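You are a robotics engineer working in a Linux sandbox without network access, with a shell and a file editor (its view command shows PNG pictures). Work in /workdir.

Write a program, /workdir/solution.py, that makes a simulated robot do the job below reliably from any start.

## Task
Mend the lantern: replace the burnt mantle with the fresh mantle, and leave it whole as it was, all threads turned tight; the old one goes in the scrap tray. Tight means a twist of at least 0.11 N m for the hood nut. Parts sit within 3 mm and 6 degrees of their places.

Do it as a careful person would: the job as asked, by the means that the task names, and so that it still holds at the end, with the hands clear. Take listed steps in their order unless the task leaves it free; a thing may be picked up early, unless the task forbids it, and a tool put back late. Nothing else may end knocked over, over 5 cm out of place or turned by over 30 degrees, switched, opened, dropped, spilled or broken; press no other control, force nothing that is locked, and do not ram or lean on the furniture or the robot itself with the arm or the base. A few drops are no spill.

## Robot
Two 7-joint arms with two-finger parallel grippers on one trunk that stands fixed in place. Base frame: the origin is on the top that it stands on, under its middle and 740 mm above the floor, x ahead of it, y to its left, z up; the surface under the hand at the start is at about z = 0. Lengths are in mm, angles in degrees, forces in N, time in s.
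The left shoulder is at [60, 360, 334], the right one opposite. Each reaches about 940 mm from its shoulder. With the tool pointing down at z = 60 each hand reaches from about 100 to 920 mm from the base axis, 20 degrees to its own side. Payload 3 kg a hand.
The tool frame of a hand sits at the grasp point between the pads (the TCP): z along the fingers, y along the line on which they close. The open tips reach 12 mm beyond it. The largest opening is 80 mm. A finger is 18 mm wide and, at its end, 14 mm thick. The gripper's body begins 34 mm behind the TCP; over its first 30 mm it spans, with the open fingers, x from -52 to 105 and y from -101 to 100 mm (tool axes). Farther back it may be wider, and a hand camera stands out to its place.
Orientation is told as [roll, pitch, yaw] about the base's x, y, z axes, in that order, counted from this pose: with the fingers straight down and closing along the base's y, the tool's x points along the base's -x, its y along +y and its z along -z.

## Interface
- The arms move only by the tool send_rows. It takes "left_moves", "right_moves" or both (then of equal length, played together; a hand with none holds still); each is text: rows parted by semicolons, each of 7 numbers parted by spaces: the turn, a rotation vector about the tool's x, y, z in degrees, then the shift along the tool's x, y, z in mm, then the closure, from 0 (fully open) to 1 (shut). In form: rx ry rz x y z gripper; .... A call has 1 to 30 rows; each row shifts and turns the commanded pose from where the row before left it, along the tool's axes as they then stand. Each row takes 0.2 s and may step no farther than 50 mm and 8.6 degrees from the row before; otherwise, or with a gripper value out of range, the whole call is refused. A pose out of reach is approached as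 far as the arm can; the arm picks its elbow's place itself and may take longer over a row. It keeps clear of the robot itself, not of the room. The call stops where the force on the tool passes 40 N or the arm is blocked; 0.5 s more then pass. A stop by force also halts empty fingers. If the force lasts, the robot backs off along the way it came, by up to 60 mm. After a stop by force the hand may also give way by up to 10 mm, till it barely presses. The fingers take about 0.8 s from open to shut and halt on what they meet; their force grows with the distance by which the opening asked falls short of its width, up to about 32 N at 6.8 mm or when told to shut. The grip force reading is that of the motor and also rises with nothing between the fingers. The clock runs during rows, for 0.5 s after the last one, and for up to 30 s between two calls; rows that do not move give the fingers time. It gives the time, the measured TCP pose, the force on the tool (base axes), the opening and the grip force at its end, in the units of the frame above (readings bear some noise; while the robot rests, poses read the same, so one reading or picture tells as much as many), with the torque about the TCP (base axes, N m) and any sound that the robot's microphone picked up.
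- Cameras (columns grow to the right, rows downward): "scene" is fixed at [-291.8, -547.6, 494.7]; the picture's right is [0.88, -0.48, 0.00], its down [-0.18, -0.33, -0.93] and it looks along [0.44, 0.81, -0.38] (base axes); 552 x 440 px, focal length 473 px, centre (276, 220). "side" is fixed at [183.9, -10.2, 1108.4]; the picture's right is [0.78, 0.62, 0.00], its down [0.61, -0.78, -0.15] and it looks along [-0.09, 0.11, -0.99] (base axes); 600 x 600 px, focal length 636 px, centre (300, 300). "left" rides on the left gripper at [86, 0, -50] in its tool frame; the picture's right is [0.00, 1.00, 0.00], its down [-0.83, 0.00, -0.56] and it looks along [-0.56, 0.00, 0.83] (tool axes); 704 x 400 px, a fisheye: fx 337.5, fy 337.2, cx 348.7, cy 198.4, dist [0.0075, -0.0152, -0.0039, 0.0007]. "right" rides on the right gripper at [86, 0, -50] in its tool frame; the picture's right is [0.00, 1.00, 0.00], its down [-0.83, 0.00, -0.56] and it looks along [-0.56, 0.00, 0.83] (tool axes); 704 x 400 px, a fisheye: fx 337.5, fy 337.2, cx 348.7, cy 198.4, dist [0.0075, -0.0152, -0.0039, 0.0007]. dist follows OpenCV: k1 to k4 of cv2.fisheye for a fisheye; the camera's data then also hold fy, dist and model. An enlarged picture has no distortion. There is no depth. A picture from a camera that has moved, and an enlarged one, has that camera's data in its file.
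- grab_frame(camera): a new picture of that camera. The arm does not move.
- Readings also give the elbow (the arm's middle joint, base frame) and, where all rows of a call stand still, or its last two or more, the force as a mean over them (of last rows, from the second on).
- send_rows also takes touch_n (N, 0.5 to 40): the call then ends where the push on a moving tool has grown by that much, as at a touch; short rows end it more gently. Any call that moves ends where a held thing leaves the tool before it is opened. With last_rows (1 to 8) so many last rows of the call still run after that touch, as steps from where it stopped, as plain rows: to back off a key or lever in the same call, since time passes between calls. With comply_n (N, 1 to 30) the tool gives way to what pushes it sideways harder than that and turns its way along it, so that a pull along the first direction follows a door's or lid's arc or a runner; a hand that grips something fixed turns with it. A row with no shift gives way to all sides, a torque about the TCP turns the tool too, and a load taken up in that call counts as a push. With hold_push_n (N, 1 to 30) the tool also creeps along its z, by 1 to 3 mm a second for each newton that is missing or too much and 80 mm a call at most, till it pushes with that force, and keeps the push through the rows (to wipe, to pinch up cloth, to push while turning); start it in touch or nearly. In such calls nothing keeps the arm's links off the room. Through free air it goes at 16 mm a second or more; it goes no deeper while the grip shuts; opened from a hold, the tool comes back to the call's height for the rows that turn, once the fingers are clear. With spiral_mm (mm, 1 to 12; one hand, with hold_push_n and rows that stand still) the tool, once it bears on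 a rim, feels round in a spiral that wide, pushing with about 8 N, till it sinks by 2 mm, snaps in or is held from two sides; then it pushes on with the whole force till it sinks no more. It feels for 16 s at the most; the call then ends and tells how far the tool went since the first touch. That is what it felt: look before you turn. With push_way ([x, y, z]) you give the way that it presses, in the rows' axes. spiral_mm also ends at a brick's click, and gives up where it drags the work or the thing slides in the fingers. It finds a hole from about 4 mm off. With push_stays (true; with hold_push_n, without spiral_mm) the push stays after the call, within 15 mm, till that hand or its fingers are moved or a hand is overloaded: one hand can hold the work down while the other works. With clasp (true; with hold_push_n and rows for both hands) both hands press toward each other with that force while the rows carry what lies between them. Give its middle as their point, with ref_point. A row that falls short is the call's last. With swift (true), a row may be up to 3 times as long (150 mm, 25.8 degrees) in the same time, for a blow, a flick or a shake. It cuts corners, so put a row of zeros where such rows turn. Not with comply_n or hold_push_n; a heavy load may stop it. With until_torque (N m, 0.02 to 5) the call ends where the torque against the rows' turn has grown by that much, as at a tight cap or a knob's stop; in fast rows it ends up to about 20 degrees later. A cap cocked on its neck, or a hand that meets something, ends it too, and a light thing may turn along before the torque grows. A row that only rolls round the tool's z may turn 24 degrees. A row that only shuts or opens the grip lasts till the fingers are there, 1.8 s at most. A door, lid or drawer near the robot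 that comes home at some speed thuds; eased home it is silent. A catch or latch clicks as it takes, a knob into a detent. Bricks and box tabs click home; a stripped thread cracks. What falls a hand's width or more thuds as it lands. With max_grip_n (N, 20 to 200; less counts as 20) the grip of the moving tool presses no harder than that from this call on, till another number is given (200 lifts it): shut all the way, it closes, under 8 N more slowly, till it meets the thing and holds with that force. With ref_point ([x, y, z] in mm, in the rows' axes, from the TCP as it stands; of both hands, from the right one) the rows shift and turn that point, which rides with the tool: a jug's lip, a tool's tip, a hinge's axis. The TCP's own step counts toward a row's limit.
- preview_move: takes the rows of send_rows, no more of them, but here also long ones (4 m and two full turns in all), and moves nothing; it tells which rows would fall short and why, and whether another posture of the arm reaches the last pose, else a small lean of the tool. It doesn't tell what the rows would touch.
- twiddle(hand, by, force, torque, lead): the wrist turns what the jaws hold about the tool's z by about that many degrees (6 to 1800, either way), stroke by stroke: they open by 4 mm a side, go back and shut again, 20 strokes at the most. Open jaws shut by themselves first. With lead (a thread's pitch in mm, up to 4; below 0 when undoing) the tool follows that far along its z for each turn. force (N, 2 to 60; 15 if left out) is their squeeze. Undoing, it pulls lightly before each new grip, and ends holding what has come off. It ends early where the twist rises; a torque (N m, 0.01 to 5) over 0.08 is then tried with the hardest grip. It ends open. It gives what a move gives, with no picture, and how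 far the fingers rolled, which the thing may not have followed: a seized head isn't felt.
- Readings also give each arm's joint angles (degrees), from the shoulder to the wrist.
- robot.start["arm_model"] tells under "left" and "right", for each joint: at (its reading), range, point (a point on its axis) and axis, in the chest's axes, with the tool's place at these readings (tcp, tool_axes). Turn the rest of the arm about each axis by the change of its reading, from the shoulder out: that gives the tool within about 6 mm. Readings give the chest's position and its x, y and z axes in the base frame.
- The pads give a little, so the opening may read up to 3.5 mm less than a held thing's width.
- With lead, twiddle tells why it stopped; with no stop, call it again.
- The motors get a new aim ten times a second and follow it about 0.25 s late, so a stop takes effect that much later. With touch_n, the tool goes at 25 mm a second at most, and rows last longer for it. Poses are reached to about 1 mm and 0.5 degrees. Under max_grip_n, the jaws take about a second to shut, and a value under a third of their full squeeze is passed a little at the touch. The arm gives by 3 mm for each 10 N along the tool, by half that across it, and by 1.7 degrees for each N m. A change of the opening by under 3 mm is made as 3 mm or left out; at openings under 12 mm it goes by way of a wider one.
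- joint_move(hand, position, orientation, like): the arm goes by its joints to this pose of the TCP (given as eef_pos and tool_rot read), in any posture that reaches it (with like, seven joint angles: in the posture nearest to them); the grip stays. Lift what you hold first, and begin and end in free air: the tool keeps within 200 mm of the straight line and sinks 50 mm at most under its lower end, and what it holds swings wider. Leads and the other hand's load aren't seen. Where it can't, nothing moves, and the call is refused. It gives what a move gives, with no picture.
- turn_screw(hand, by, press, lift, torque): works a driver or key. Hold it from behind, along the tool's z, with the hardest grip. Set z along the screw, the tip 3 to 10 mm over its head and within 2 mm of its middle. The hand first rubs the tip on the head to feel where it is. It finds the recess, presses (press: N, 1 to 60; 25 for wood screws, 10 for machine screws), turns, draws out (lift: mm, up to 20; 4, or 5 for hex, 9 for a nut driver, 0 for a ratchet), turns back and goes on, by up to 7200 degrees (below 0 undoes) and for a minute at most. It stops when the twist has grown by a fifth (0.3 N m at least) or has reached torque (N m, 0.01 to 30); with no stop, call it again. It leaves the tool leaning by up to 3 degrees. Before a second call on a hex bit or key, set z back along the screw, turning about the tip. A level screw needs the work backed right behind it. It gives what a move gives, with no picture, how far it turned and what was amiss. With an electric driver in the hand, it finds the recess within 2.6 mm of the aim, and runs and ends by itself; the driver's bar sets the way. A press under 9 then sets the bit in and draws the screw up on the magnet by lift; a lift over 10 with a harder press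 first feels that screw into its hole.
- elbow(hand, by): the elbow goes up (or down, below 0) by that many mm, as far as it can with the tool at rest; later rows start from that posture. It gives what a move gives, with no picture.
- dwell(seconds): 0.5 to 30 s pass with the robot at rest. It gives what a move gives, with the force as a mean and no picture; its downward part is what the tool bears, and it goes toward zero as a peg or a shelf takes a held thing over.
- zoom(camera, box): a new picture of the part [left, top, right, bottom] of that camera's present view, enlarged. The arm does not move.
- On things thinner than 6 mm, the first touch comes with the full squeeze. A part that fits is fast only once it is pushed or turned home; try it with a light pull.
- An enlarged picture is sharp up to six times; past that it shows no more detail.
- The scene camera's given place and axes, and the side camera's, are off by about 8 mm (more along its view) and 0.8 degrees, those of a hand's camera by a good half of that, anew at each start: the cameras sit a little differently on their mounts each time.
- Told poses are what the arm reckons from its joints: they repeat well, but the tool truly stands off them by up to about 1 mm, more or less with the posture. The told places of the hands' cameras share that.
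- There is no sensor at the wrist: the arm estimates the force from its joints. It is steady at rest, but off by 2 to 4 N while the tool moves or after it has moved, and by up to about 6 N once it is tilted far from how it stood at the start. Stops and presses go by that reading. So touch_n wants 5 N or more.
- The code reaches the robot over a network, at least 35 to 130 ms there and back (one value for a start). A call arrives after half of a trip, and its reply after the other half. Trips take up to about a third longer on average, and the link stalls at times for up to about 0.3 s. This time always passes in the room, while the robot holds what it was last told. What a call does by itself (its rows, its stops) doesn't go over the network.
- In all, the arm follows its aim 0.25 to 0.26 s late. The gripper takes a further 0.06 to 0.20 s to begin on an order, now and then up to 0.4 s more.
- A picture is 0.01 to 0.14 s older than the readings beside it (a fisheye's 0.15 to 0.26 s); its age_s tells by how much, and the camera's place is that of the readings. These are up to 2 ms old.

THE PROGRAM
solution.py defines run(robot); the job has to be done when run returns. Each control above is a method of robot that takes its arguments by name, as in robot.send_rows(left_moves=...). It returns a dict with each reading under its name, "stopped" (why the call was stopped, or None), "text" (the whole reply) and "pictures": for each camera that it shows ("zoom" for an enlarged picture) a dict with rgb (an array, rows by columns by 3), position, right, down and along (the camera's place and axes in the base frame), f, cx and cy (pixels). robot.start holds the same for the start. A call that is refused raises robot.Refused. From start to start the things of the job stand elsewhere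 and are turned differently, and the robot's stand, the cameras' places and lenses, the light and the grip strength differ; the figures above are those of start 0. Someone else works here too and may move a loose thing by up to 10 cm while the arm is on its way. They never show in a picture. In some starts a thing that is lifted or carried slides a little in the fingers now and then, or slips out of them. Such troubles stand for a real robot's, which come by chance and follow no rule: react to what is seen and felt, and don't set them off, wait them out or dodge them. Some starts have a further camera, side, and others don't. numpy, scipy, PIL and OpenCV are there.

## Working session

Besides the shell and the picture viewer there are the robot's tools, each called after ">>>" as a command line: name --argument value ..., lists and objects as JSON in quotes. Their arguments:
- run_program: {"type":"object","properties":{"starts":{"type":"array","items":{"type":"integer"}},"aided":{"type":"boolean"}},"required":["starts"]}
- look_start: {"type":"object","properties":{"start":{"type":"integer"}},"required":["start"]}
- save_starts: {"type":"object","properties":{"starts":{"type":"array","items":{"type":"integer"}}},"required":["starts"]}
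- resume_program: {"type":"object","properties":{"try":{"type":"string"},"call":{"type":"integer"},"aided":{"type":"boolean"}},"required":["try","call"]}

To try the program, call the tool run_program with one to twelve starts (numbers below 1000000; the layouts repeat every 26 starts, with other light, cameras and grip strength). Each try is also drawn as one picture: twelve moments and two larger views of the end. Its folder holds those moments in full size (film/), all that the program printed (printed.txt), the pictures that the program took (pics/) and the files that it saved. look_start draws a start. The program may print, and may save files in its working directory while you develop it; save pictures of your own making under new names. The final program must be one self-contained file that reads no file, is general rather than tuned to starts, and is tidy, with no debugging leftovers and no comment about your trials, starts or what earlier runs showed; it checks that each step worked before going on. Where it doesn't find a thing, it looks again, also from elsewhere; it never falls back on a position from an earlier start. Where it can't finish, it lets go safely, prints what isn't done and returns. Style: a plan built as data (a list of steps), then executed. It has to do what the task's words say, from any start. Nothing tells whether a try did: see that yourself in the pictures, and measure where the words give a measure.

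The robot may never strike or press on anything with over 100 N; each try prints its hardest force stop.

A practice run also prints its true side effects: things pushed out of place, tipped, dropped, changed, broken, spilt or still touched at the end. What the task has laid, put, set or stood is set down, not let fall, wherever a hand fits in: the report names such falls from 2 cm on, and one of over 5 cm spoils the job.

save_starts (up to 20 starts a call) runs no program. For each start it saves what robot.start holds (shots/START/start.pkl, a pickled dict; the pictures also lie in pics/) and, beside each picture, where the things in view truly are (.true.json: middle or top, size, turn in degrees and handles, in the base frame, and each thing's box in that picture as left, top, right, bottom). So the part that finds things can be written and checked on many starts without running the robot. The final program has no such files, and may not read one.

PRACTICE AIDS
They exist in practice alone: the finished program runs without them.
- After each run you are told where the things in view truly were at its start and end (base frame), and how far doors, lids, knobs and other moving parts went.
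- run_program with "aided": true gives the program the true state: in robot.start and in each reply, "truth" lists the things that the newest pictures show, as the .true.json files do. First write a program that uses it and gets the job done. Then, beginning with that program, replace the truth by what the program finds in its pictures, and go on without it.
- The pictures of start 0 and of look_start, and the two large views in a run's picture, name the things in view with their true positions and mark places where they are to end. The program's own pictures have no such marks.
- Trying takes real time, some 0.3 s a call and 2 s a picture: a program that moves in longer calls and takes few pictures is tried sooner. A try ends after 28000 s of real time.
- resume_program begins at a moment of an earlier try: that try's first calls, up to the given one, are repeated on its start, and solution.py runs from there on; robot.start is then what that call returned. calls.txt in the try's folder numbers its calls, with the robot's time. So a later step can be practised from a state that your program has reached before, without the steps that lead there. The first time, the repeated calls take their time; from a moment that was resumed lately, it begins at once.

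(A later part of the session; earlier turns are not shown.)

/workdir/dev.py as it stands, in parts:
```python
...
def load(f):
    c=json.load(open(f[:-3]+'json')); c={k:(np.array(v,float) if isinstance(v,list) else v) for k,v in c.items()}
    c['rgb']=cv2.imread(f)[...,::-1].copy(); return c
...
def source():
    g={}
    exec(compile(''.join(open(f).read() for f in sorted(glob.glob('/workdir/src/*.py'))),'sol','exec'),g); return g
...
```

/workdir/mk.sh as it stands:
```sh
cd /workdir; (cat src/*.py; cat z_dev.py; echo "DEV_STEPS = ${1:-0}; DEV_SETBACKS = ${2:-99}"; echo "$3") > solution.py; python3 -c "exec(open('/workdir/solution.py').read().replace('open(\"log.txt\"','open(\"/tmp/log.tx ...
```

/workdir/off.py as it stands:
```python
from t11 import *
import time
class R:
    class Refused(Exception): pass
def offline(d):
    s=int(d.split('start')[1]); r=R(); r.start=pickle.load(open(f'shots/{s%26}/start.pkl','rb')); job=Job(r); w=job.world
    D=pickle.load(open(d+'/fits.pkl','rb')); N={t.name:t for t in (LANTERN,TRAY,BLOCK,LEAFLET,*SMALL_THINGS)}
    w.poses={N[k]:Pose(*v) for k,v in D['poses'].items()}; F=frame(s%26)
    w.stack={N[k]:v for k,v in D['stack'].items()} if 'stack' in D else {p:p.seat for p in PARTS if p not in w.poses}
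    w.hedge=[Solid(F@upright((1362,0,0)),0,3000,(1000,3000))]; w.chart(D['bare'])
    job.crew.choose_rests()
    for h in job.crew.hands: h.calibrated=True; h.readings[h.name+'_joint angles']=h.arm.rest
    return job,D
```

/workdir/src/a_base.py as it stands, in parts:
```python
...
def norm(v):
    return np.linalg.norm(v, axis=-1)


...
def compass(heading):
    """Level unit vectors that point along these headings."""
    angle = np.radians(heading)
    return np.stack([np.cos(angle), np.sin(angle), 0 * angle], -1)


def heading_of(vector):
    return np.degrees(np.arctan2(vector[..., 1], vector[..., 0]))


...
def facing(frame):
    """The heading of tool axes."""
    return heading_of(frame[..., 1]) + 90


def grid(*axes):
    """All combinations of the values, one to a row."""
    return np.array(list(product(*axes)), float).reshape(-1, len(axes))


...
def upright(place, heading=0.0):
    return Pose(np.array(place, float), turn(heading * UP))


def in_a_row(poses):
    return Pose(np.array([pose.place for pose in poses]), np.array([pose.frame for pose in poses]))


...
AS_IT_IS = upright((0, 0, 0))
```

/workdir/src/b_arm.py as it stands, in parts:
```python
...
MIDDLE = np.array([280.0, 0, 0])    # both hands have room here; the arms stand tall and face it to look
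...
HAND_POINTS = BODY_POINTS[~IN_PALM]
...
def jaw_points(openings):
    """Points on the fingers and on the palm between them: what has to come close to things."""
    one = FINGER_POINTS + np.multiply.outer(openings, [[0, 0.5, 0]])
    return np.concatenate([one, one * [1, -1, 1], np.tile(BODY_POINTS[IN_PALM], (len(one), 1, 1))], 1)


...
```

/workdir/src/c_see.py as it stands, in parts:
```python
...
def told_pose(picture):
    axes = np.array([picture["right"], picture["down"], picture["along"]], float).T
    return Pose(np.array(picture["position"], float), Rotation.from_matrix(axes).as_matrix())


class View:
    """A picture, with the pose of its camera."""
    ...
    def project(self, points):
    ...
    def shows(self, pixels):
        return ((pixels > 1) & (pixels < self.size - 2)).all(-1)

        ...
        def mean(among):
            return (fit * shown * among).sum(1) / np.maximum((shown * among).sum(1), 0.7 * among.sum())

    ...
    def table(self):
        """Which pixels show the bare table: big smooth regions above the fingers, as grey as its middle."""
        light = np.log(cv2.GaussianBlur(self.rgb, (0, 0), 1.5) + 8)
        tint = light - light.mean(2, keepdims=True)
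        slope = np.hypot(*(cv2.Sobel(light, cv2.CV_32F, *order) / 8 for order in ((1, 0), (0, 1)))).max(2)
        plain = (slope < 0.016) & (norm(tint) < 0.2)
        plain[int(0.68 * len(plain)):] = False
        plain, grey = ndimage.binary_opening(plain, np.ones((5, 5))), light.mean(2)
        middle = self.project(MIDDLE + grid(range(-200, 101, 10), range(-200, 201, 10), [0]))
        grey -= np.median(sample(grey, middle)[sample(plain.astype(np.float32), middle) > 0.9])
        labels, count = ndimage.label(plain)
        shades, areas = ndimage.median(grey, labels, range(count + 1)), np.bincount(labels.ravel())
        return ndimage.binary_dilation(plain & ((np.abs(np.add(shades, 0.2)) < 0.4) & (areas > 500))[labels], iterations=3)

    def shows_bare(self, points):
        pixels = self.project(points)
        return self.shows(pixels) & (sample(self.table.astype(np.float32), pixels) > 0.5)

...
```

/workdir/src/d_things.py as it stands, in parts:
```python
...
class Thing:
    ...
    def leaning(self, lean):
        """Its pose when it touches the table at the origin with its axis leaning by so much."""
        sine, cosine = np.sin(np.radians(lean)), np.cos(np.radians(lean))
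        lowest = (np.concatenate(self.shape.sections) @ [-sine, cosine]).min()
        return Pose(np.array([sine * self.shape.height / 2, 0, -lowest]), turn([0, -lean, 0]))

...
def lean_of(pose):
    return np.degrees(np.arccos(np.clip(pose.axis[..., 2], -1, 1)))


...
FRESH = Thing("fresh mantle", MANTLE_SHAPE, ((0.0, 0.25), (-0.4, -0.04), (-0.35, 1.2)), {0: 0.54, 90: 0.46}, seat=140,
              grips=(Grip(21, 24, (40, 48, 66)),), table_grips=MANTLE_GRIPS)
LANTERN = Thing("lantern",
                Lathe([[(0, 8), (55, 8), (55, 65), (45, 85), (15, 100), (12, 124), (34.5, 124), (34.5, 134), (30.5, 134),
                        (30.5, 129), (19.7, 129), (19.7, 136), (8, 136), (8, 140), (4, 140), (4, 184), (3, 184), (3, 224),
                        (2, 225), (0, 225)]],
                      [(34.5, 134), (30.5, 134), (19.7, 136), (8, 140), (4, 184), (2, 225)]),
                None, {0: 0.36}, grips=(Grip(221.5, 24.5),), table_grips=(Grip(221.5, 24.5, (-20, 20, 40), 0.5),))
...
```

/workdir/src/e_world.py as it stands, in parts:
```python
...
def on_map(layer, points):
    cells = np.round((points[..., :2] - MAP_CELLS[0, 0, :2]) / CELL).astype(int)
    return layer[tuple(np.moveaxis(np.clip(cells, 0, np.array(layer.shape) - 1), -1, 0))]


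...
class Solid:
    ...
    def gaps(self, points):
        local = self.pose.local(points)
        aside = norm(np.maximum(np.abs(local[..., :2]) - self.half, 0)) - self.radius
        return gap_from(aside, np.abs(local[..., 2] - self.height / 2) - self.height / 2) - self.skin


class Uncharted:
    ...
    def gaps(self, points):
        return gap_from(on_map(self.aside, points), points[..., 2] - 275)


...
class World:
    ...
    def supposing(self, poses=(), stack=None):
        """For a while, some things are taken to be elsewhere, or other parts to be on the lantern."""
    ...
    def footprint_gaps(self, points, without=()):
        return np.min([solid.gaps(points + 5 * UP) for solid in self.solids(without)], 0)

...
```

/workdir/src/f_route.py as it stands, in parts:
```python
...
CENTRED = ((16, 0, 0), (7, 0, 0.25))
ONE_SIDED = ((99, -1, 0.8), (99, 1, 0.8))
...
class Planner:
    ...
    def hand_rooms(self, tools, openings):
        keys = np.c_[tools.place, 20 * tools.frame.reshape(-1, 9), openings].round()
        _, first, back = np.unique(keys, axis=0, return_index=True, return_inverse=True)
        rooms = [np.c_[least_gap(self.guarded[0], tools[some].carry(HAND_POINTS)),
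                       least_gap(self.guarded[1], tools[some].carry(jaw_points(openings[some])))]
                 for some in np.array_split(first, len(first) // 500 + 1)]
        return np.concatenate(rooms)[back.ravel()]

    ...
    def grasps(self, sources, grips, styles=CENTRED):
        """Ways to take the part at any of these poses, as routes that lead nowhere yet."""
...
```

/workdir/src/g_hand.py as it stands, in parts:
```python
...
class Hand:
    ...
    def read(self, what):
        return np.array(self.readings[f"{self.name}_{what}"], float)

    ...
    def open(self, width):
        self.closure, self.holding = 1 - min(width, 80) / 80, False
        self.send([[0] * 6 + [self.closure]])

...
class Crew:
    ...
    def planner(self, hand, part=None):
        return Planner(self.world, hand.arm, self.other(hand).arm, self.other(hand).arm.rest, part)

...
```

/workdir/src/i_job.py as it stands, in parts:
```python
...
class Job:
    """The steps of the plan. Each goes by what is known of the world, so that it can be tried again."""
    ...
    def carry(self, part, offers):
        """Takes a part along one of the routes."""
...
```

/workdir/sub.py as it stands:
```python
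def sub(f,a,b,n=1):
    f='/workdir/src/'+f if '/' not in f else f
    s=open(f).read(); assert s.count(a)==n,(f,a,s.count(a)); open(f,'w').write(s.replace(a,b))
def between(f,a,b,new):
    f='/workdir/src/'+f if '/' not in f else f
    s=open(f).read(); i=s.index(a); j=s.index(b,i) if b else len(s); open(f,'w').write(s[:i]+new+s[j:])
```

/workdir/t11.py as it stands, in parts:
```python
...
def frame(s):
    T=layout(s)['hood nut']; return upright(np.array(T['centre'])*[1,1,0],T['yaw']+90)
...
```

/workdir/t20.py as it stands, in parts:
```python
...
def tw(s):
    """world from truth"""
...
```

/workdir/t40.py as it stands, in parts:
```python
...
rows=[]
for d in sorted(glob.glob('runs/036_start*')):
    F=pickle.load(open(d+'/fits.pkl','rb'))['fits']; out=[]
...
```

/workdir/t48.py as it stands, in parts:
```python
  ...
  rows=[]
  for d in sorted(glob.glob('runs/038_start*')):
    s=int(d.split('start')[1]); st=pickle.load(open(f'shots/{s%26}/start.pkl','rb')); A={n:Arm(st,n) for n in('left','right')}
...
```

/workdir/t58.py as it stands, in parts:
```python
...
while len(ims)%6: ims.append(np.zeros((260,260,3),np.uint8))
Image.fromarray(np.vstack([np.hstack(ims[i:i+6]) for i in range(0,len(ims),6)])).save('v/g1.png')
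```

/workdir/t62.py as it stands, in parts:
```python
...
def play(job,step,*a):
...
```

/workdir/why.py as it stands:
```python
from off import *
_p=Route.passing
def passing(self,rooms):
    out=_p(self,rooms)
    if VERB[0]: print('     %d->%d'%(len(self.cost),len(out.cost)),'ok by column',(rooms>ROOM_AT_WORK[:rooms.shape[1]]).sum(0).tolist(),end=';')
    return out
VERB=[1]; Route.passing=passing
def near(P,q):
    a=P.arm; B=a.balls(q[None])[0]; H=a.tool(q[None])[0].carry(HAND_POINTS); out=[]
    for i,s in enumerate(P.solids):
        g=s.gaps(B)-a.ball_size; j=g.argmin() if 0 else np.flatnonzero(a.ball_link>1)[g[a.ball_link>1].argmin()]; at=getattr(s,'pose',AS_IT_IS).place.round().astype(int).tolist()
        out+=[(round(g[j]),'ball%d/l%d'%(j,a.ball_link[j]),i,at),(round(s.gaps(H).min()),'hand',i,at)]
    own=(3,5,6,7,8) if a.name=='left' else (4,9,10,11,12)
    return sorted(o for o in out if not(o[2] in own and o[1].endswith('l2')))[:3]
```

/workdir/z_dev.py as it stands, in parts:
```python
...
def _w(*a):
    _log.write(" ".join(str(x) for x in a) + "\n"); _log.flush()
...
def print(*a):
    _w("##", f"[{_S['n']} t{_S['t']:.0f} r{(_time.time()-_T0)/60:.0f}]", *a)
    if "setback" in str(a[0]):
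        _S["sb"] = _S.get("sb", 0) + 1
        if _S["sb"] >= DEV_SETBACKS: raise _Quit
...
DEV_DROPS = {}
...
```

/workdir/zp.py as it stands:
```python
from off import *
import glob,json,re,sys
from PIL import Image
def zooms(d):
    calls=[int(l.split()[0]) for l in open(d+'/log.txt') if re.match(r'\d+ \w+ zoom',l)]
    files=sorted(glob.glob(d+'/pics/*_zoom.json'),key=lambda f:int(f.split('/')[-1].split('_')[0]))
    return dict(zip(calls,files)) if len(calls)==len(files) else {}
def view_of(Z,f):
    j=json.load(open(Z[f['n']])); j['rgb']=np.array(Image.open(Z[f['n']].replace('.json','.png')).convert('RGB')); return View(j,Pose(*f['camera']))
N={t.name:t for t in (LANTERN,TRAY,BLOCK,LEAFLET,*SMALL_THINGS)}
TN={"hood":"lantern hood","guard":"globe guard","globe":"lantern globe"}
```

```bash
cd /workdir; cat > t65.py <<'E'
from why import *
job,D=offline('runs/040_start2'); w=job.world; VERB[0]=0
with w.supposing({LANTERN:upright((300,0,0))}):
    h=job.crew.hands[0]; P=job.crew.planner(h,FRESH); src=w.poses[FRESH]; S=in_a_row([src,src@FRESH.reversed])
    got={}
    P.postured=lambda r:(got.update(r=r),r[:0])[1]
    try: P.grasps(S,FRESH.grips+FRESH.table_grips,CENTRED+ONE_SIDED)
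    except Exception as e: print(e)
    r=got['r']; T=r.source@r.hold; R_=P.hand_rooms(T,r.opening)
    for i in np.argsort(-np.minimum(R_[:,0]-6,R_[:,1]-1.3))[:6]:
        g=[(round(s.gaps(T[i].carry(HAND_POINTS)).min()),j,getattr(s,'pose',AS_IT_IS).place.round().tolist()) for j,s in enumerate(P.guarded[0])]
        g2=[(round(s.gaps(T[i].carry(jaw_points(r.opening[i:i+1])[0])).min()),j,getattr(s,'pose',AS_IT_IS).place.round().tolist()) for j,s in enumerate(P.guarded[1])]
        print(R_[i].round(1),'h%.0f t%.0f'%(facing(T.frame[i]),180-lean_of(T[i])),r.opening[i],sorted(g)[:2],sorted(g2)[:2])
    print(h.arm.base)
E
OMP_NUM_THREADS=1 python3 t65.py; grep -n "SELF_GUARD\|columns" /workdir/t4[0-9].py /workdir/t3[4-9].py | head
```

```text
operands could not be broadcast together with shapes (0,) (7,) 
[1.7 3.7] h-34 t30 80.0 [(11, 55, [60.0, 360.0, 62.0]), (29, 24, [223.0, 347.0, -2.0])] [(22, 55, [60.0, 360.0, 62.0]), (44, 5, [18.0, 360.0, 0.0])]
[1.7 3.7] h-34 t30 54.0 [(9, 55, [60.0, 360.0, 62.0]), (27, 25, [223.0, 347.0, -2.0])] [(22, 55, [60.0, 360.0, 62.0]), (42, 24, [223.0, 347.0, -2.0])]
[1.7 3.7] h-34 t30 45.0 [(9, 55, [60.0, 360.0, 62.0]), (27, 25, [223.0, 347.0, -2.0])] [(22, 55, [60.0, 360.0, 62.0]), (44, 5, [18.0, 360.0, 0.0])]
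[1.7 3.7] h-34 t30 80.0 [(9, 55, [60.0, 360.0, 62.0]), (22, 25, [223.0, 347.0, -2.0])] [(16, 24, [223.0, 347.0, -2.0]), (23, 55, [60.0, 360.0, 62.0])]
[0.1 2.1] h-34 t30 80.0 [(0, 55, [60.0, 360.0, 62.0]), (27, 6, [18.0, 360.0, 0.0])] [(12, 55, [60.0, 360.0, 62.0]), (33, 5, [18.0, 360.0, 0.0])]
[-0.1  6.7] h-34 t20 80.0 [(0, 55, [60.0, 360.0, 62.0]), (27, 6, [18.0, 360.0, 0.0])] [(19, 55, [60.0, 360.0, 62.0]), (44, 5, [18.0, 360.0, 0.0])]
[ 59.9 359.9   0. ]
```

View /workdir/runs/040_start2/film.png

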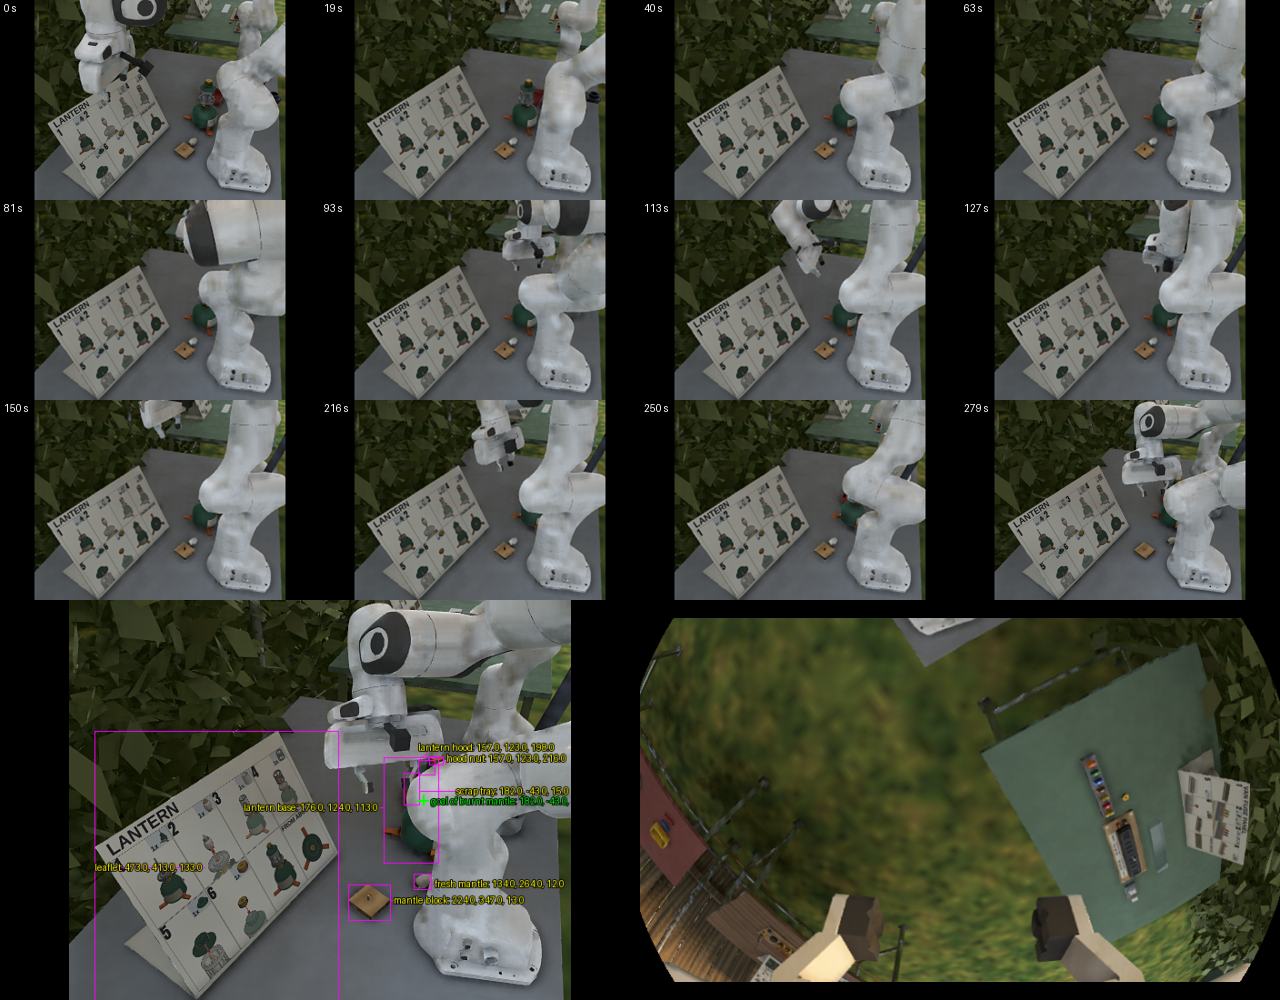

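```bash
cd /workdir; cat > t66.py <<'E'
from zp import *
import warnings; warnings.simplefilter('ignore')
ims=[]
for s in (4,23):
  for f in sorted(glob.glob(f'runs/040_start{s}/pics/*_left.json')+glob.glob(f'runs/040_start{s}/pics/*_right.json')):
    j=json.load(open(f)); j['rgb']=np.array(Image.open(f.replace('.json','.png')).convert('RGB')); v=View(j,told_pose(j))
    print(s,f[-14:],np.round(j['position']),v.table.mean().round(2))
    if v.table.mean()<.02 and not f.split('/')[-1].startswith('000'): ims.append(j['rgb'])
Image.fromarray(np.hstack(ims)).save('v/g1.png')
E
OMP_NUM_THREADS=1 python3 t66.py | awk '$NF<0.06'
```

```text
4 /000_left.json [292. 574. 495.] 0.0
4 000_right.json [394.  39. 456.] 0.02
4 097_right.json [268. 238. 519.] 0.0
4 120_right.json [268. 238. 518.] 0.0
23 /000_left.json [466. -22. 447.] 0.0
23 /522_left.json [ 473. -327.  360.] 0.0
```

View /workdir/v/g1.png

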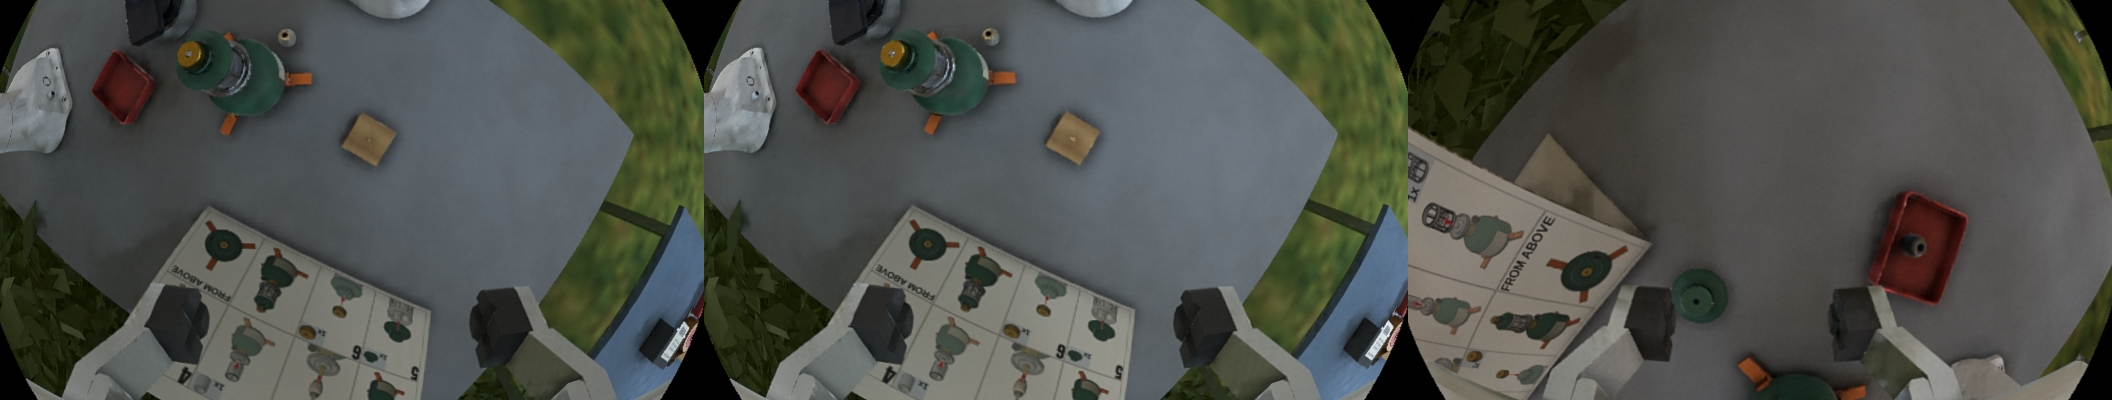

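```bash
cd /workdir; cat > t67.py <<'E'
from zp import *
import warnings; warnings.simplefilter('ignore')
def table2(self):
    light = np.log(cv2.GaussianBlur(self.rgb, (0, 0), 1.5) + 8)
    tint = light - light.mean(2, keepdims=True)
    slope = np.hypot(*(cv2.Sobel(light, cv2.CV_32F, *order) / 8 for order in ((1, 0), (0, 1)))).max(2)
    plain = (slope < 0.016) & (norm(tint) < 0.2)
    plain[int(0.68 * len(plain)):] = False
    labels, count = ndimage.label(ndimage.binary_opening(plain, np.ones((5, 5))))
    shades, areas = np.array(ndimage.median(light.mean(2), labels, range(count + 1))), np.bincount(labels.ravel())
    areas[0]=0
    alike = (np.abs(shades - shades[np.argmax(areas)] + 0.2) < 0.4) & (areas > 500)
    return ndimage.binary_dilation(alike[labels], iterations=3)
ims=[];n=0
for d in sorted(glob.glob('runs/040_start*')+glob.glob('runs/038_start*')+glob.glob('runs/036_start*')):
  for f in sorted(glob.glob(d+'/pics/*_left.json')+glob.glob(d+'/pics/*_right.json'))[:16]:
    if f.split('/')[-1].startswith('000'): continue
    j=json.load(open(f)); j['rgb']=np.array(Image.open(f.replace('.json','.png')).convert('RGB')); v=View(j,told_pose(j)); a,b=v.table,table2(v); n+=1
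    if (a^b).mean()>.004:
        im=j['rgb'].copy(); im[a&~b]=(255,0,0); im[b&~a]=im[b&~a]//2+np.array((0,120,0),np.uint8); ims.append(im[::2,::2]); 
print(n,len(ims)); ims=ims[:24]
while len(ims)%4: ims.append(ims[0]*0)
Image.fromarray(np.vstack([np.hstack(ims[i:i+4]) for i in range(0,len(ims),4)])).save('v/g1.png')
E
OMP_NUM_THREADS=1 python3 t67.py
```

```text
367 47
```

View /workdir/v/g1.png

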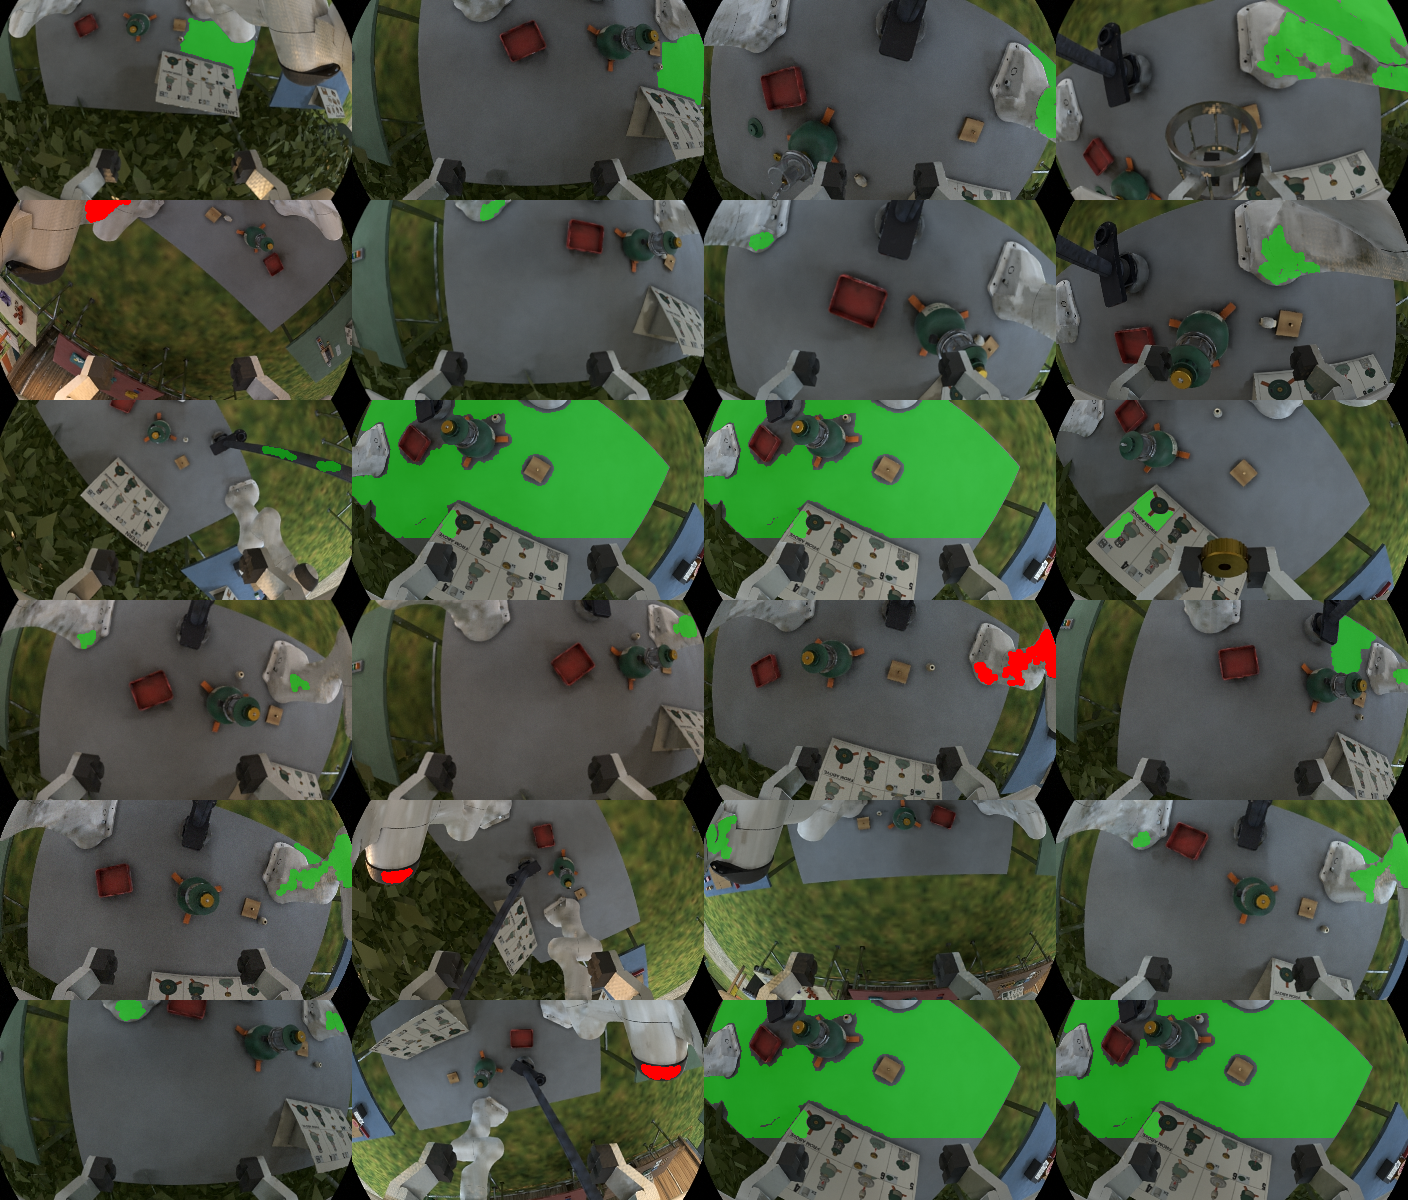

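```bash
cd /workdir; cat > e.py <<'E'
from sub import *
between('c_see.py','''        plain, grey = ndimage.binary_opening''','''    def shows_bare''','''        labels, count = ndimage.label(ndimage.binary_opening(plain, np.ones((5, 5))))
        shades, areas = np.array(ndimage.median(light.mean(2), labels, range(count + 1))), np.bincount(labels.ravel())
        middle = self.project(MIDDLE + grid(range(-200, 101, 10), range(-200, 201, 10), [0]))
        columns, rows = middle[self.shows(middle)].astype(int).T
        main = 1 + np.argmax((areas + 1000 * np.bincount(labels[rows, columns], minlength=count + 1))[1:])
        alike = (np.abs(shades - shades[main] + 0.28) < 0.4) & (areas > 500)
        return ndimage.binary_dilation(alike[labels] & (labels > 0), iterations=3)

''')
sub('c_see.py','''big smooth regions above the fingers, as grey as its middle."""''','''big smooth regions above the fingers, as grey as the one at its middle."""''')
E
python3 e.py; cat > t67.py <<'E'
from zp import *
import warnings
old={}; exec(''.join(open(f).read() for f in sorted(glob.glob('src_bak039/*.py'))),old)
n=0;out=[]
for d in sorted(glob.glob('runs/040_start*')+glob.glob('runs/038_start*')+glob.glob('runs/036_start*')):
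  for f in sorted(glob.glob(d+'/pics/*_left.json')+glob.glob(d+'/pics/*_right.json'))[:16]:
    if f.split('/')[-1].startswith('000'): continue
    j=json.load(open(f)); j['rgb']=np.array(Image.open(f.replace('.json','.png')).convert('RGB')); b=View(j,told_pose(j)).table; n+=1
    with warnings.catch_warnings():
        warnings.simplefilter('ignore'); a=old['View'](j,old['told_pose'](j)).table
    if (a^b).mean()>.004: out.append((round((a&~b).mean(),3),round((b&~a).mean(),3)))
print(n,len(out),sorted((float(a),float(b)) for a,b in out))
E
OMP_NUM_THREADS=1 python3 t67.py
cat > t68.py <<'E'
import sys
from t62 import *
from t20 import tw
# the fresh mantle is displaced at the start and lies
def trial(s,seed):
    job=tw(s); w=job.world; rng=np.random.default_rng(seed); w.random=rng; p0=FRESH.middle(w.poses.pop(FRESH))*[1,1,0]
    while 1:
        pl=p0+rng.uniform(65,100)*compass(rng.uniform(0,360))
        if w.footprint_gaps(pl)>35 and on_map(w.bare,pl): break
    w.poses[FRESH]=upright(pl,rng.uniform(0,360))@FRESH.leaning(90); h=heading_of(w.poses[FRESH].axis)
    print(s,seed,'L',w.poses[LANTERN].place.round()[:2],'at',pl.round()[:2],'h%.0f'%h,play(job,Job.clear_way),flush=True)
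if __name__=='__main__':
  for a in sys.argv[1:]: trial(int(a)%26,int(a))
E
export OMP_NUM_THREADS=1; nohup python3 t68.py $(seq 0 2 103) > /tmp/m0.txt 2>&1 &
cd /workdir; OMP_NUM_THREADS=1 nohup python3 t68.py $(seq 1 2 103) > /tmp/m1.txt 2>&1 &
cd /workdir; cat >> z_dev.py <<'E'
DEV_PICK = []
_run2 = run
def run(robot):
    if DEV_PICK:
        k = int(abs(np.sum(robot.start["pictures"]["left"]["rgb"][100:110, 300:310].astype(int))))
        DEV_DROPS.update(DEV_PICK[k % len(DEV_PICK)]); _w("## drops", DEV_DROPS)
    _run2(robot)
E
./mk.sh 0 7 'DEV_PICK = [{("guard","off"):0.5, ("fresh mantle","on"):0.5}, {("hood nut","off"):0.5, ("globe","on"):0.6}, {("hood","off"):0.4, ("burnt mantle","off"):0.5}, {("globe","off"):0.4, ("hood nut","on"):0.7}, {("guard","on"):0.6, ("hood","on"):0.7}]'
```

```text
367 48 [(0.0, 0.004), (0.0, 0.004), (0.0, 0.005), (0.0, 0.005), (0.0, 0.006), (0.0, 0.007), (0.0, 0.007), (0.0, 0.01), (0.0, 0.303), (0.0, 0.407), (0.0, 0.408), (0.0, 0.408), (0.0, 0.408), (0.0, 0.409), (0.0, 0.409), (0.0, 0.454), (0.004, 0.0), (0.005, 0.0), (0.005, 0.0), (0.006, 0.0), (0.007, 0.0), (0.008, 0.0), (0.008, 0.0), (0.008, 0.0), (0.009, 0.0), (0.009, 0.0), (0.009, 0.003), (0.011, 0.0), (0.011, 0.0), (0.011, 0.0), (0.012, 0.0), (0.012, 0.003), (0.018, 0.0), (0.018, 0.0), (0.019, 0.0), (0.019, 0.0), (0.02, 0.0), (0.02, 0.0), (0.02, 0.0), (0.021, 0.0), (0.021, 0.0), (0.021, 0.0), (0.021, 0.0), (0.021, 0.0), (0.028, 0.0), (0.029, 0.0), (0.029, 0.0), (0.029, 0.0)]
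ok
```

>>> run_program --starts '[27,29,31,32,33,39,41,42,46,19,45,43]' --aided true

```text
start 27: the program ran to its end; ended at 1189 s after 822 calls; force stops 0; side effects: none; picture: runs/041_start27/film.png
truly, at the start (base frame, mm): fresh mantle middle [223.0, 303.0, 19.0], turned 158.0 degrees; lantern globe middle [190.0, 50.0, 157.0], turned -90.0 degrees; globe guard middle [190.0, 50.0, 158.0], turned -90.0 degrees; lantern hood middle [190.0, 50.0, 198.0], turned -90.0 degrees; hood nut middle [190.0, 50.0, 216.0], turned -90.0 degrees; burnt mantle middle [190.0, 50.0, 159.0], turned -90.0 degrees; scrap tray inside top [241.0, -202.0, 4.0], turned -79.0 degrees; leaflet middle [556.0, 349.0, 133.0], turned -79.0 degrees
truly, at the end (base frame, mm): fresh mantle middle [191.0, 58.0, 159.0], turned 156.0 degrees; lantern globe middle [191.0, 58.0, 157.0], turned -112.0 degrees; globe guard middle [191.0, 58.0, 158.0], turned -86.0 degrees; lantern hood middle [191.0, 59.0, 198.0], turned -107.0 degrees; hood nut middle [191.0, 58.0, 216.0], turned -60.0 degrees; burnt mantle middle [252.0, -199.0, 23.0], turned -109.0 degrees; scrap tray inside top [241.0, -202.0, 4.0], turned -79.0 degrees
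setbacks 4 ## [822 t1189 r36] the lantern is mended

start 29: the program ran to its end; ended at 1106 s after 780 calls; force stops 0; side effects: none; picture: runs/041_start29/film.png
truly, at the start (base frame, mm): fresh mantle middle [233.0, 333.0, 19.0], turned -22.0 degrees; lantern globe middle [190.0, 50.0, 157.0], turned -90.0 degrees; globe guard middle [190.0, 50.0, 158.0], turned -90.0 degrees; lantern hood middle [190.0, 50.0, 198.0], turned -90.0 degrees; hood nut middle [190.0, 50.0, 216.0], turned -90.0 degrees; burnt mantle middle [190.0, 50.0, 159.0], turned -90.0 degrees; scrap tray inside top [75.0, -184.0, 4.0], turned -102.0 degrees; leaflet middle [494.0, 376.0, 133.0], turned -98.0 degrees
truly, at the end (base frame, mm): fresh mantle middle [192.0, 51.0, 159.0], turned 7.0 degrees; lantern globe middle [192.0, 52.0, 157.0], turned -87.0 degrees; globe guard middle [193.0, 52.0, 158.0], turned -84.0 degrees; lantern hood middle [192.0, 51.0, 198.0], turned -88.0 degrees; hood nut middle [192.0, 51.0, 216.0], turned -35.0 degrees; burnt mantle middle [78.0, -187.0, 23.0], turned 26.0 degrees; scrap tray inside top [75.0, -184.0, 4.0], turned -102.0 degrees
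setbacks 3 ## [780 t1106 r34] the lantern is mended

start 31: the program ran to its end; ended at 1154 s after 752 calls; force stops 0; side effects: none; picture: runs/041_start31/film.png
truly, at the start (base frame, mm): fresh mantle middle [217.0, -249.0, 19.0], turned -59.0 degrees; lantern globe middle [160.0, -100.0, 157.0], turned 90.0 degrees; globe guard middle [160.0, -100.0, 158.0], turned 90.0 degrees; lantern hood middle [160.0, -100.0, 198.0], turned 90.0 degrees; hood nut middle [160.0, -100.0, 216.0], turned 90.0 degrees; burnt mantle middle [160.0, -100.0, 159.0], turned 90.0 degrees; scrap tray inside top [164.0, 156.0, 4.0], turned 64.0 degrees
truly, at the end (base frame, mm): fresh mantle middle [163.0, -99.0, 159.0], turned -67.0 degrees; lantern globe middle [162.0, -100.0, 157.0], turned 90.0 degrees; globe guard middle [162.0, -99.0, 158.0], turned 66.0 degrees; lantern hood middle [162.0, -99.0, 198.0], turned 97.0 degrees; hood nut middle [162.0, -100.0, 216.0], turned 110.0 degrees; burnt mantle middle [176.0, 151.0, 23.0], turned 100.0 degrees; scrap tray inside top [164.0, 156.0, 4.0], turned 64.0 degrees
setbacks 2 ## [752 t1154 r35] the lantern is mended

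start 32: the program ran to its end; ended at 803 s after 517 calls; force stops 0; side effects: lan burnt is still touched; lan scrap is still touched; lan burnt was dropped, not set down; picture: runs/041_start32/film.png
truly, at the start (base frame, mm): fresh mantle middle [223.0, 131.0, 19.0], turned 150.0 degrees; lantern globe middle [240.0, -150.0, 157.0], turned -90.0 degrees; globe guard middle [240.0, -150.0, 158.0], turned -90.0 degrees; lantern hood middle [240.0, -150.0, 198.0], turned -90.0 degrees; hood nut middle [240.0, -150.0, 216.0], turned -90.0 degrees; burnt mantle middle [240.0, -150.0, 159.0], turned -90.0 degrees; scrap tray inside top [242.0, -404.0, 4.0], turned -54.0 degrees; leaflet middle [559.0, 19.0, 133.0], turned -79.0 degrees; scrap tray middle [242.0, -404.0, 15.0], turned -54.0 degrees; lantern base middle [259.0, -150.0, 113.0], turned -90.0 degrees
truly, at the end (base frame, mm): fresh mantle middle [223.0, 131.0, 19.0], turned 150.0 degrees; lantern globe middle [350.0, 60.0, 28.0], turned -120.0 degrees; globe guard middle [409.0, -300.0, 29.0], turned -30.0 degrees; lantern hood middle [341.0, -205.0, 11.0], turned -91.0 degrees; hood nut middle [377.0, -31.0, 7.0], turned 56.0 degrees; burnt mantle middle [245.0, -372.0, 95.0], turned -17.0 degrees; scrap tray inside top [255.0, -444.0, 71.0], turned -60.0 degrees; scrap tray middle [253.0, -446.0, 82.0], turned -60.0 degrees; lantern base middle [260.0, -150.0, 113.0], turned -90.0 degrees; mantle block middle [230.0, 50.0, 13.0], turned -90.0 degrees
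setbacks 7 ## [517 t803 r25]   setback: the scrap tray is not where it was expected

start 33: the program ran to its end; ended at 1137 s after 761 calls; force stops 0; side effects: none; picture: runs/041_start33/film.png
truly, at the start (base frame, mm): fresh mantle middle [90.0, 174.0, 19.0], turned -29.0 degrees; lantern globe middle [190.0, 150.0, 157.0], turned -90.0 degrees; globe guard middle [190.0, 150.0, 158.0], turned -90.0 degrees; lantern hood middle [190.0, 150.0, 198.0], turned -90.0 degrees; hood nut middle [190.0, 150.0, 216.0], turned -90.0 degrees; burnt mantle middle [190.0, 150.0, 159.0], turned -90.0 degrees; scrap tray inside top [207.0, -72.0, 4.0], turned -54.0 degrees; leaflet middle [458.0, 515.0, 133.0], turned -97.0 degrees
truly, at the end (base frame, mm): fresh mantle middle [193.0, 151.0, 159.0], turned -128.0 degrees; lantern globe middle [192.0, 152.0, 157.0], turned -84.0 degrees; globe guard middle [193.0, 151.0, 158.0], turned -85.0 degrees; lantern hood middle [193.0, 151.0, 198.0], turned -86.0 degrees; hood nut middle [192.0, 151.0, 216.0], turned -46.0 degrees; burnt mantle middle [214.0, -66.0, 23.0], turned -75.0 degrees; scrap tray inside top [207.0, -72.0, 4.0], turned -54.0 degrees
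setbacks 3 ## [761 t1137 r35] the lantern is mended

start 39: the program ran to its end; ended at 1058 s after 745 calls; force stops 0; side effects: none; picture: runs/041_start39/film.png
truly, at the start (base frame, mm): fresh mantle middle [289.0, 180.0, 19.0], turned 94.0 degrees; lantern globe middle [190.0, 50.0, 157.0], turned -90.0 degrees; globe guard middle [190.0, 50.0, 158.0], turned -90.0 degrees; lantern hood middle [190.0, 50.0, 198.0], turned -90.0 degrees; hood nut middle [190.0, 50.0, 216.0], turned -90.0 degrees; burnt mantle middle [190.0, 50.0, 159.0], turned -90.0 degrees; scrap tray inside top [281.0, -177.0, 4.0], turned -106.0 degrees; leaflet middle [580.0, 281.0, 133.0], turned -96.0 degrees; scrap tray middle [281.0, -177.0, 15.0], turned -106.0 degrees
truly, at the end (base frame, mm): fresh mantle middle [192.0, 47.0, 159.0], turned 87.0 degrees; lantern globe middle [192.0, 46.0, 157.0], turned -90.0 degrees; globe guard middle [192.0, 47.0, 158.0], turned -91.0 degrees; lantern hood middle [192.0, 47.0, 198.0], turned -103.0 degrees; hood nut middle [192.0, 46.0, 216.0], turned -37.0 degrees; burnt mantle middle [296.0, -184.0, 23.0], turned -81.0 degrees; scrap tray inside top [281.0, -177.0, 4.0], turned -106.0 degrees
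setbacks 2 ## [745 t1058 r32] the lantern is mended

start 41: the program ran to its end; ended at 1197 s after 792 calls; force stops 0; side effects: none; picture: runs/041_start41/film.png
truly, at the start (base frame, mm): fresh mantle middle [232.0, 66.0, 19.0], turned -45.0 degrees; lantern globe middle [190.0, -50.0, 157.0], turned -90.0 degrees; globe guard middle [190.0, -50.0, 158.0], turned -90.0 degrees; lantern hood middle [190.0, -50.0, 198.0], turned -90.0 degrees; hood nut middle [190.0, -50.0, 216.0], turned -90.0 degrees; burnt mantle middle [190.0, -50.0, 159.0], turned -90.0 degrees; scrap tray inside top [265.0, -231.0, 4.0], turned -99.0 degrees; leaflet middle [551.0, 234.0, 133.0], turned -82.0 degrees
truly, at the end (base frame, mm): fresh mantle middle [194.0, -52.0, 159.0], turned 111.0 degrees; lantern globe middle [194.0, -52.0, 157.0], turned -91.0 degrees; globe guard middle [194.0, -52.0, 158.0], turned -107.0 degrees; lantern hood middle [194.0, -51.0, 198.0], turned -97.0 degrees; hood nut middle [193.0, -51.0, 216.0], turned -56.0 degrees; burnt mantle middle [276.0, -234.0, 23.0], turned -68.0 degrees; scrap tray inside top [265.0, -231.0, 4.0], turned -99.0 degrees
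setbacks 3 ## [792 t1197 r34] the lantern is mended

start 42: the program ran to its end; ended at 1453 s after 882 calls; force stops 0; side effects: none; picture: runs/041_start42/film.png
truly, at the start (base frame, mm): fresh mantle middle [188.0, 304.0, 19.0], turned -175.0 degrees; lantern globe middle [190.0, 150.0, 157.0], turned -90.0 degrees; globe guard middle [190.0, 150.0, 158.0], turned -90.0 degrees; lantern hood middle [190.0, 150.0, 198.0], turned -90.0 degrees; hood nut middle [190.0, 150.0, 216.0], turned -90.0 degrees; burnt mantle middle [190.0, 150.0, 159.0], turned -90.0 degrees; scrap tray inside top [171.0, -72.0, 4.0], turned -119.0 degrees; leaflet middle [445.0, 446.0, 133.0], turned -98.0 degrees
truly, at the end (base frame, mm): fresh mantle middle [192.0, 151.0, 159.0], turned -144.0 degrees; lantern globe middle [192.0, 150.0, 157.0], turned -63.0 degrees; globe guard middle [192.0, 151.0, 158.0], turned -89.0 degrees; lantern hood middle [192.0, 151.0, 198.0], turned -95.0 degrees; hood nut middle [192.0, 151.0, 216.0], turned -39.0 degrees; burnt mantle middle [171.0, -71.0, 23.0], turned -103.0 degrees
setbacks 5 ## [882 t1453 r41] the lantern is mended

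start 46: the program ran to its end; ended at 1096 s after 733 calls; force stops 0; side effects: none; picture: runs/041_start46/film.png
truly, at the start (base frame, mm): fresh mantle middle [163.0, 80.0, 19.0], turned 17.0 degrees; lantern globe middle [240.0, -150.0, 157.0], turned -90.0 degrees; globe guard middle [240.0, -150.0, 158.0], turned -90.0 degrees; lantern hood middle [240.0, -150.0, 198.0], turned -90.0 degrees; hood nut middle [240.0, -150.0, 216.0], turned -90.0 degrees; burnt mantle middle [240.0, -150.0, 159.0], turned -90.0 degrees; scrap tray inside top [262.0, -330.0, 4.0], turned -120.0 degrees; leaflet middle [581.0, 114.0, 133.0], turned -85.0 degrees
truly, at the end (base frame, mm): fresh mantle middle [244.0, -149.0, 159.0], turned 20.0 degrees; lantern globe middle [243.0, -150.0, 157.0], turned -67.0 degrees; globe guard middle [244.0, -150.0, 158.0], turned -90.0 degrees; lantern hood middle [244.0, -150.0, 198.0], turned -90.0 degrees; hood nut middle [243.0, -149.0, 216.0], turned -45.0 degrees; burnt mantle middle [271.0, -335.0, 23.0], turned -120.0 degrees; scrap tray inside top [262.0, -330.0, 4.0], turned -120.0 degrees
setbacks 4 ## [733 t1096 r31] the lantern is mended

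start 19: the program ran to its end; ended at 1101 s after 755 calls; force stops 0; side effects: none; picture: runs/041_start19/film.png
truly, at the start (base frame, mm): fresh mantle middle [164.0, 35.0, 12.0], turned -34.0 degrees; lantern globe middle [254.0, 170.0, 157.0], turned 45.0 degrees; globe guard middle [254.0, 170.0, 158.0], turned 45.0 degrees; lantern hood middle [254.0, 170.0, 198.0], turned 45.0 degrees; hood nut middle [254.0, 170.0, 216.0], turned 45.0 degrees; burnt mantle middle [254.0, 170.0, 159.0], turned 45.0 degrees; scrap tray inside top [409.0, 302.0, 4.0], turned 34.0 degrees; lantern base middle [241.0, 183.0, 113.0], turned 45.0 degrees
truly, at the end (base frame, mm): fresh mantle middle [256.0, 171.0, 159.0], turned -41.0 degrees; lantern globe middle [256.0, 171.0, 157.0], turned 57.0 degrees; globe guard middle [256.0, 170.0, 158.0], turned 46.0 degrees; lantern hood middle [255.0, 170.0, 198.0], turned 53.0 degrees; hood nut middle [256.0, 171.0, 216.0], turned 63.0 degrees; burnt mantle middle [417.0, 294.0, 23.0], turned 27.0 degrees; scrap tray inside top [409.0, 303.0, 4.0], turned 34.0 degrees
setbacks 3 ## [755 t1101 r32] the lantern is mended

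start 45: the program ran to its end; ended at 1366 s after 993 calls; force stops 1, the hardest at 65 N; side effects: lan scrap is still touched; picture: runs/041_start45/film.png
truly, at the start (base frame, mm): fresh mantle middle [164.0, 35.0, 12.0], turned -34.0 degrees; lantern globe middle [254.0, 170.0, 157.0], turned 45.0 degrees; globe guard middle [254.0, 170.0, 158.0], turned 45.0 degrees; lantern hood middle [254.0, 170.0, 198.0], turned 45.0 degrees; hood nut middle [254.0, 170.0, 216.0], turned 45.0 degrees; burnt mantle middle [254.0, 170.0, 159.0], turned 45.0 degrees; scrap tray inside top [409.0, 302.0, 4.0], turned 34.0 degrees; scrap tray middle [409.0, 302.0, 15.0], turned 34.0 degrees; lantern base middle [241.0, 183.0, 113.0], turned 45.0 degrees
truly, at the end (base frame, mm): fresh mantle middle [257.0, 0.0, 12.0], turned -30.0 degrees; lantern globe middle [528.0, 181.0, 28.0], turned 45.0 degrees; globe guard middle [199.0, -151.0, 29.0], turned 76.0 degrees; lantern hood middle [330.0, 86.0, 11.0], turned 45.0 degrees; hood nut middle [438.0, 120.0, 7.0], turned 176.0 degrees; burnt mantle middle [107.0, 99.0, 792.0], turned 107.0 degrees; scrap tray inside top [126.0, 138.0, 784.0], turned -163.0 degrees; scrap tray middle [126.0, 136.0, 795.0], turned -163.0 degrees
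setbacks 7 ## [993 t1366 r47]   setback: the burnt mantle was not found

start 43: the program ran to its end; ended at 1094 s after 761 calls; force stops 0; side effects: none; picture: runs/041_start43/film.png
truly, at the start (base frame, mm): fresh mantle middle [209.0, 302.0, 19.0], turned -16.0 degrees; lantern globe middle [190.0, 50.0, 157.0], turned -90.0 degrees; globe guard middle [190.0, 50.0, 158.0], turned -90.0 degrees; lantern hood middle [190.0, 50.0, 198.0], turned -90.0 degrees; hood nut middle [190.0, 50.0, 216.0], turned -90.0 degrees; burnt mantle middle [190.0, 50.0, 159.0], turned -90.0 degrees; scrap tray inside top [211.0, -204.0, 4.0], turned -65.0 degrees; leaflet middle [540.0, 210.0, 133.0], turned -81.0 degrees
truly, at the end (base frame, mm): fresh mantle middle [186.0, 59.0, 159.0], turned -36.0 degrees; lantern globe middle [187.0, 59.0, 157.0], turned -91.0 degrees; globe guard middle [187.0, 59.0, 158.0], turned -95.0 degrees; lantern hood middle [186.0, 59.0, 198.0], turned 60.0 degrees; hood nut middle [186.0, 59.0, 216.0], turned -34.0 degrees; burnt mantle middle [208.0, -204.0, 23.0], turned -78.0 degrees; scrap tray inside top [211.0, -205.0, 4.0], turned -65.0 degrees
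setbacks 2 ## [761 t1094 r34] the lantern is mended
```

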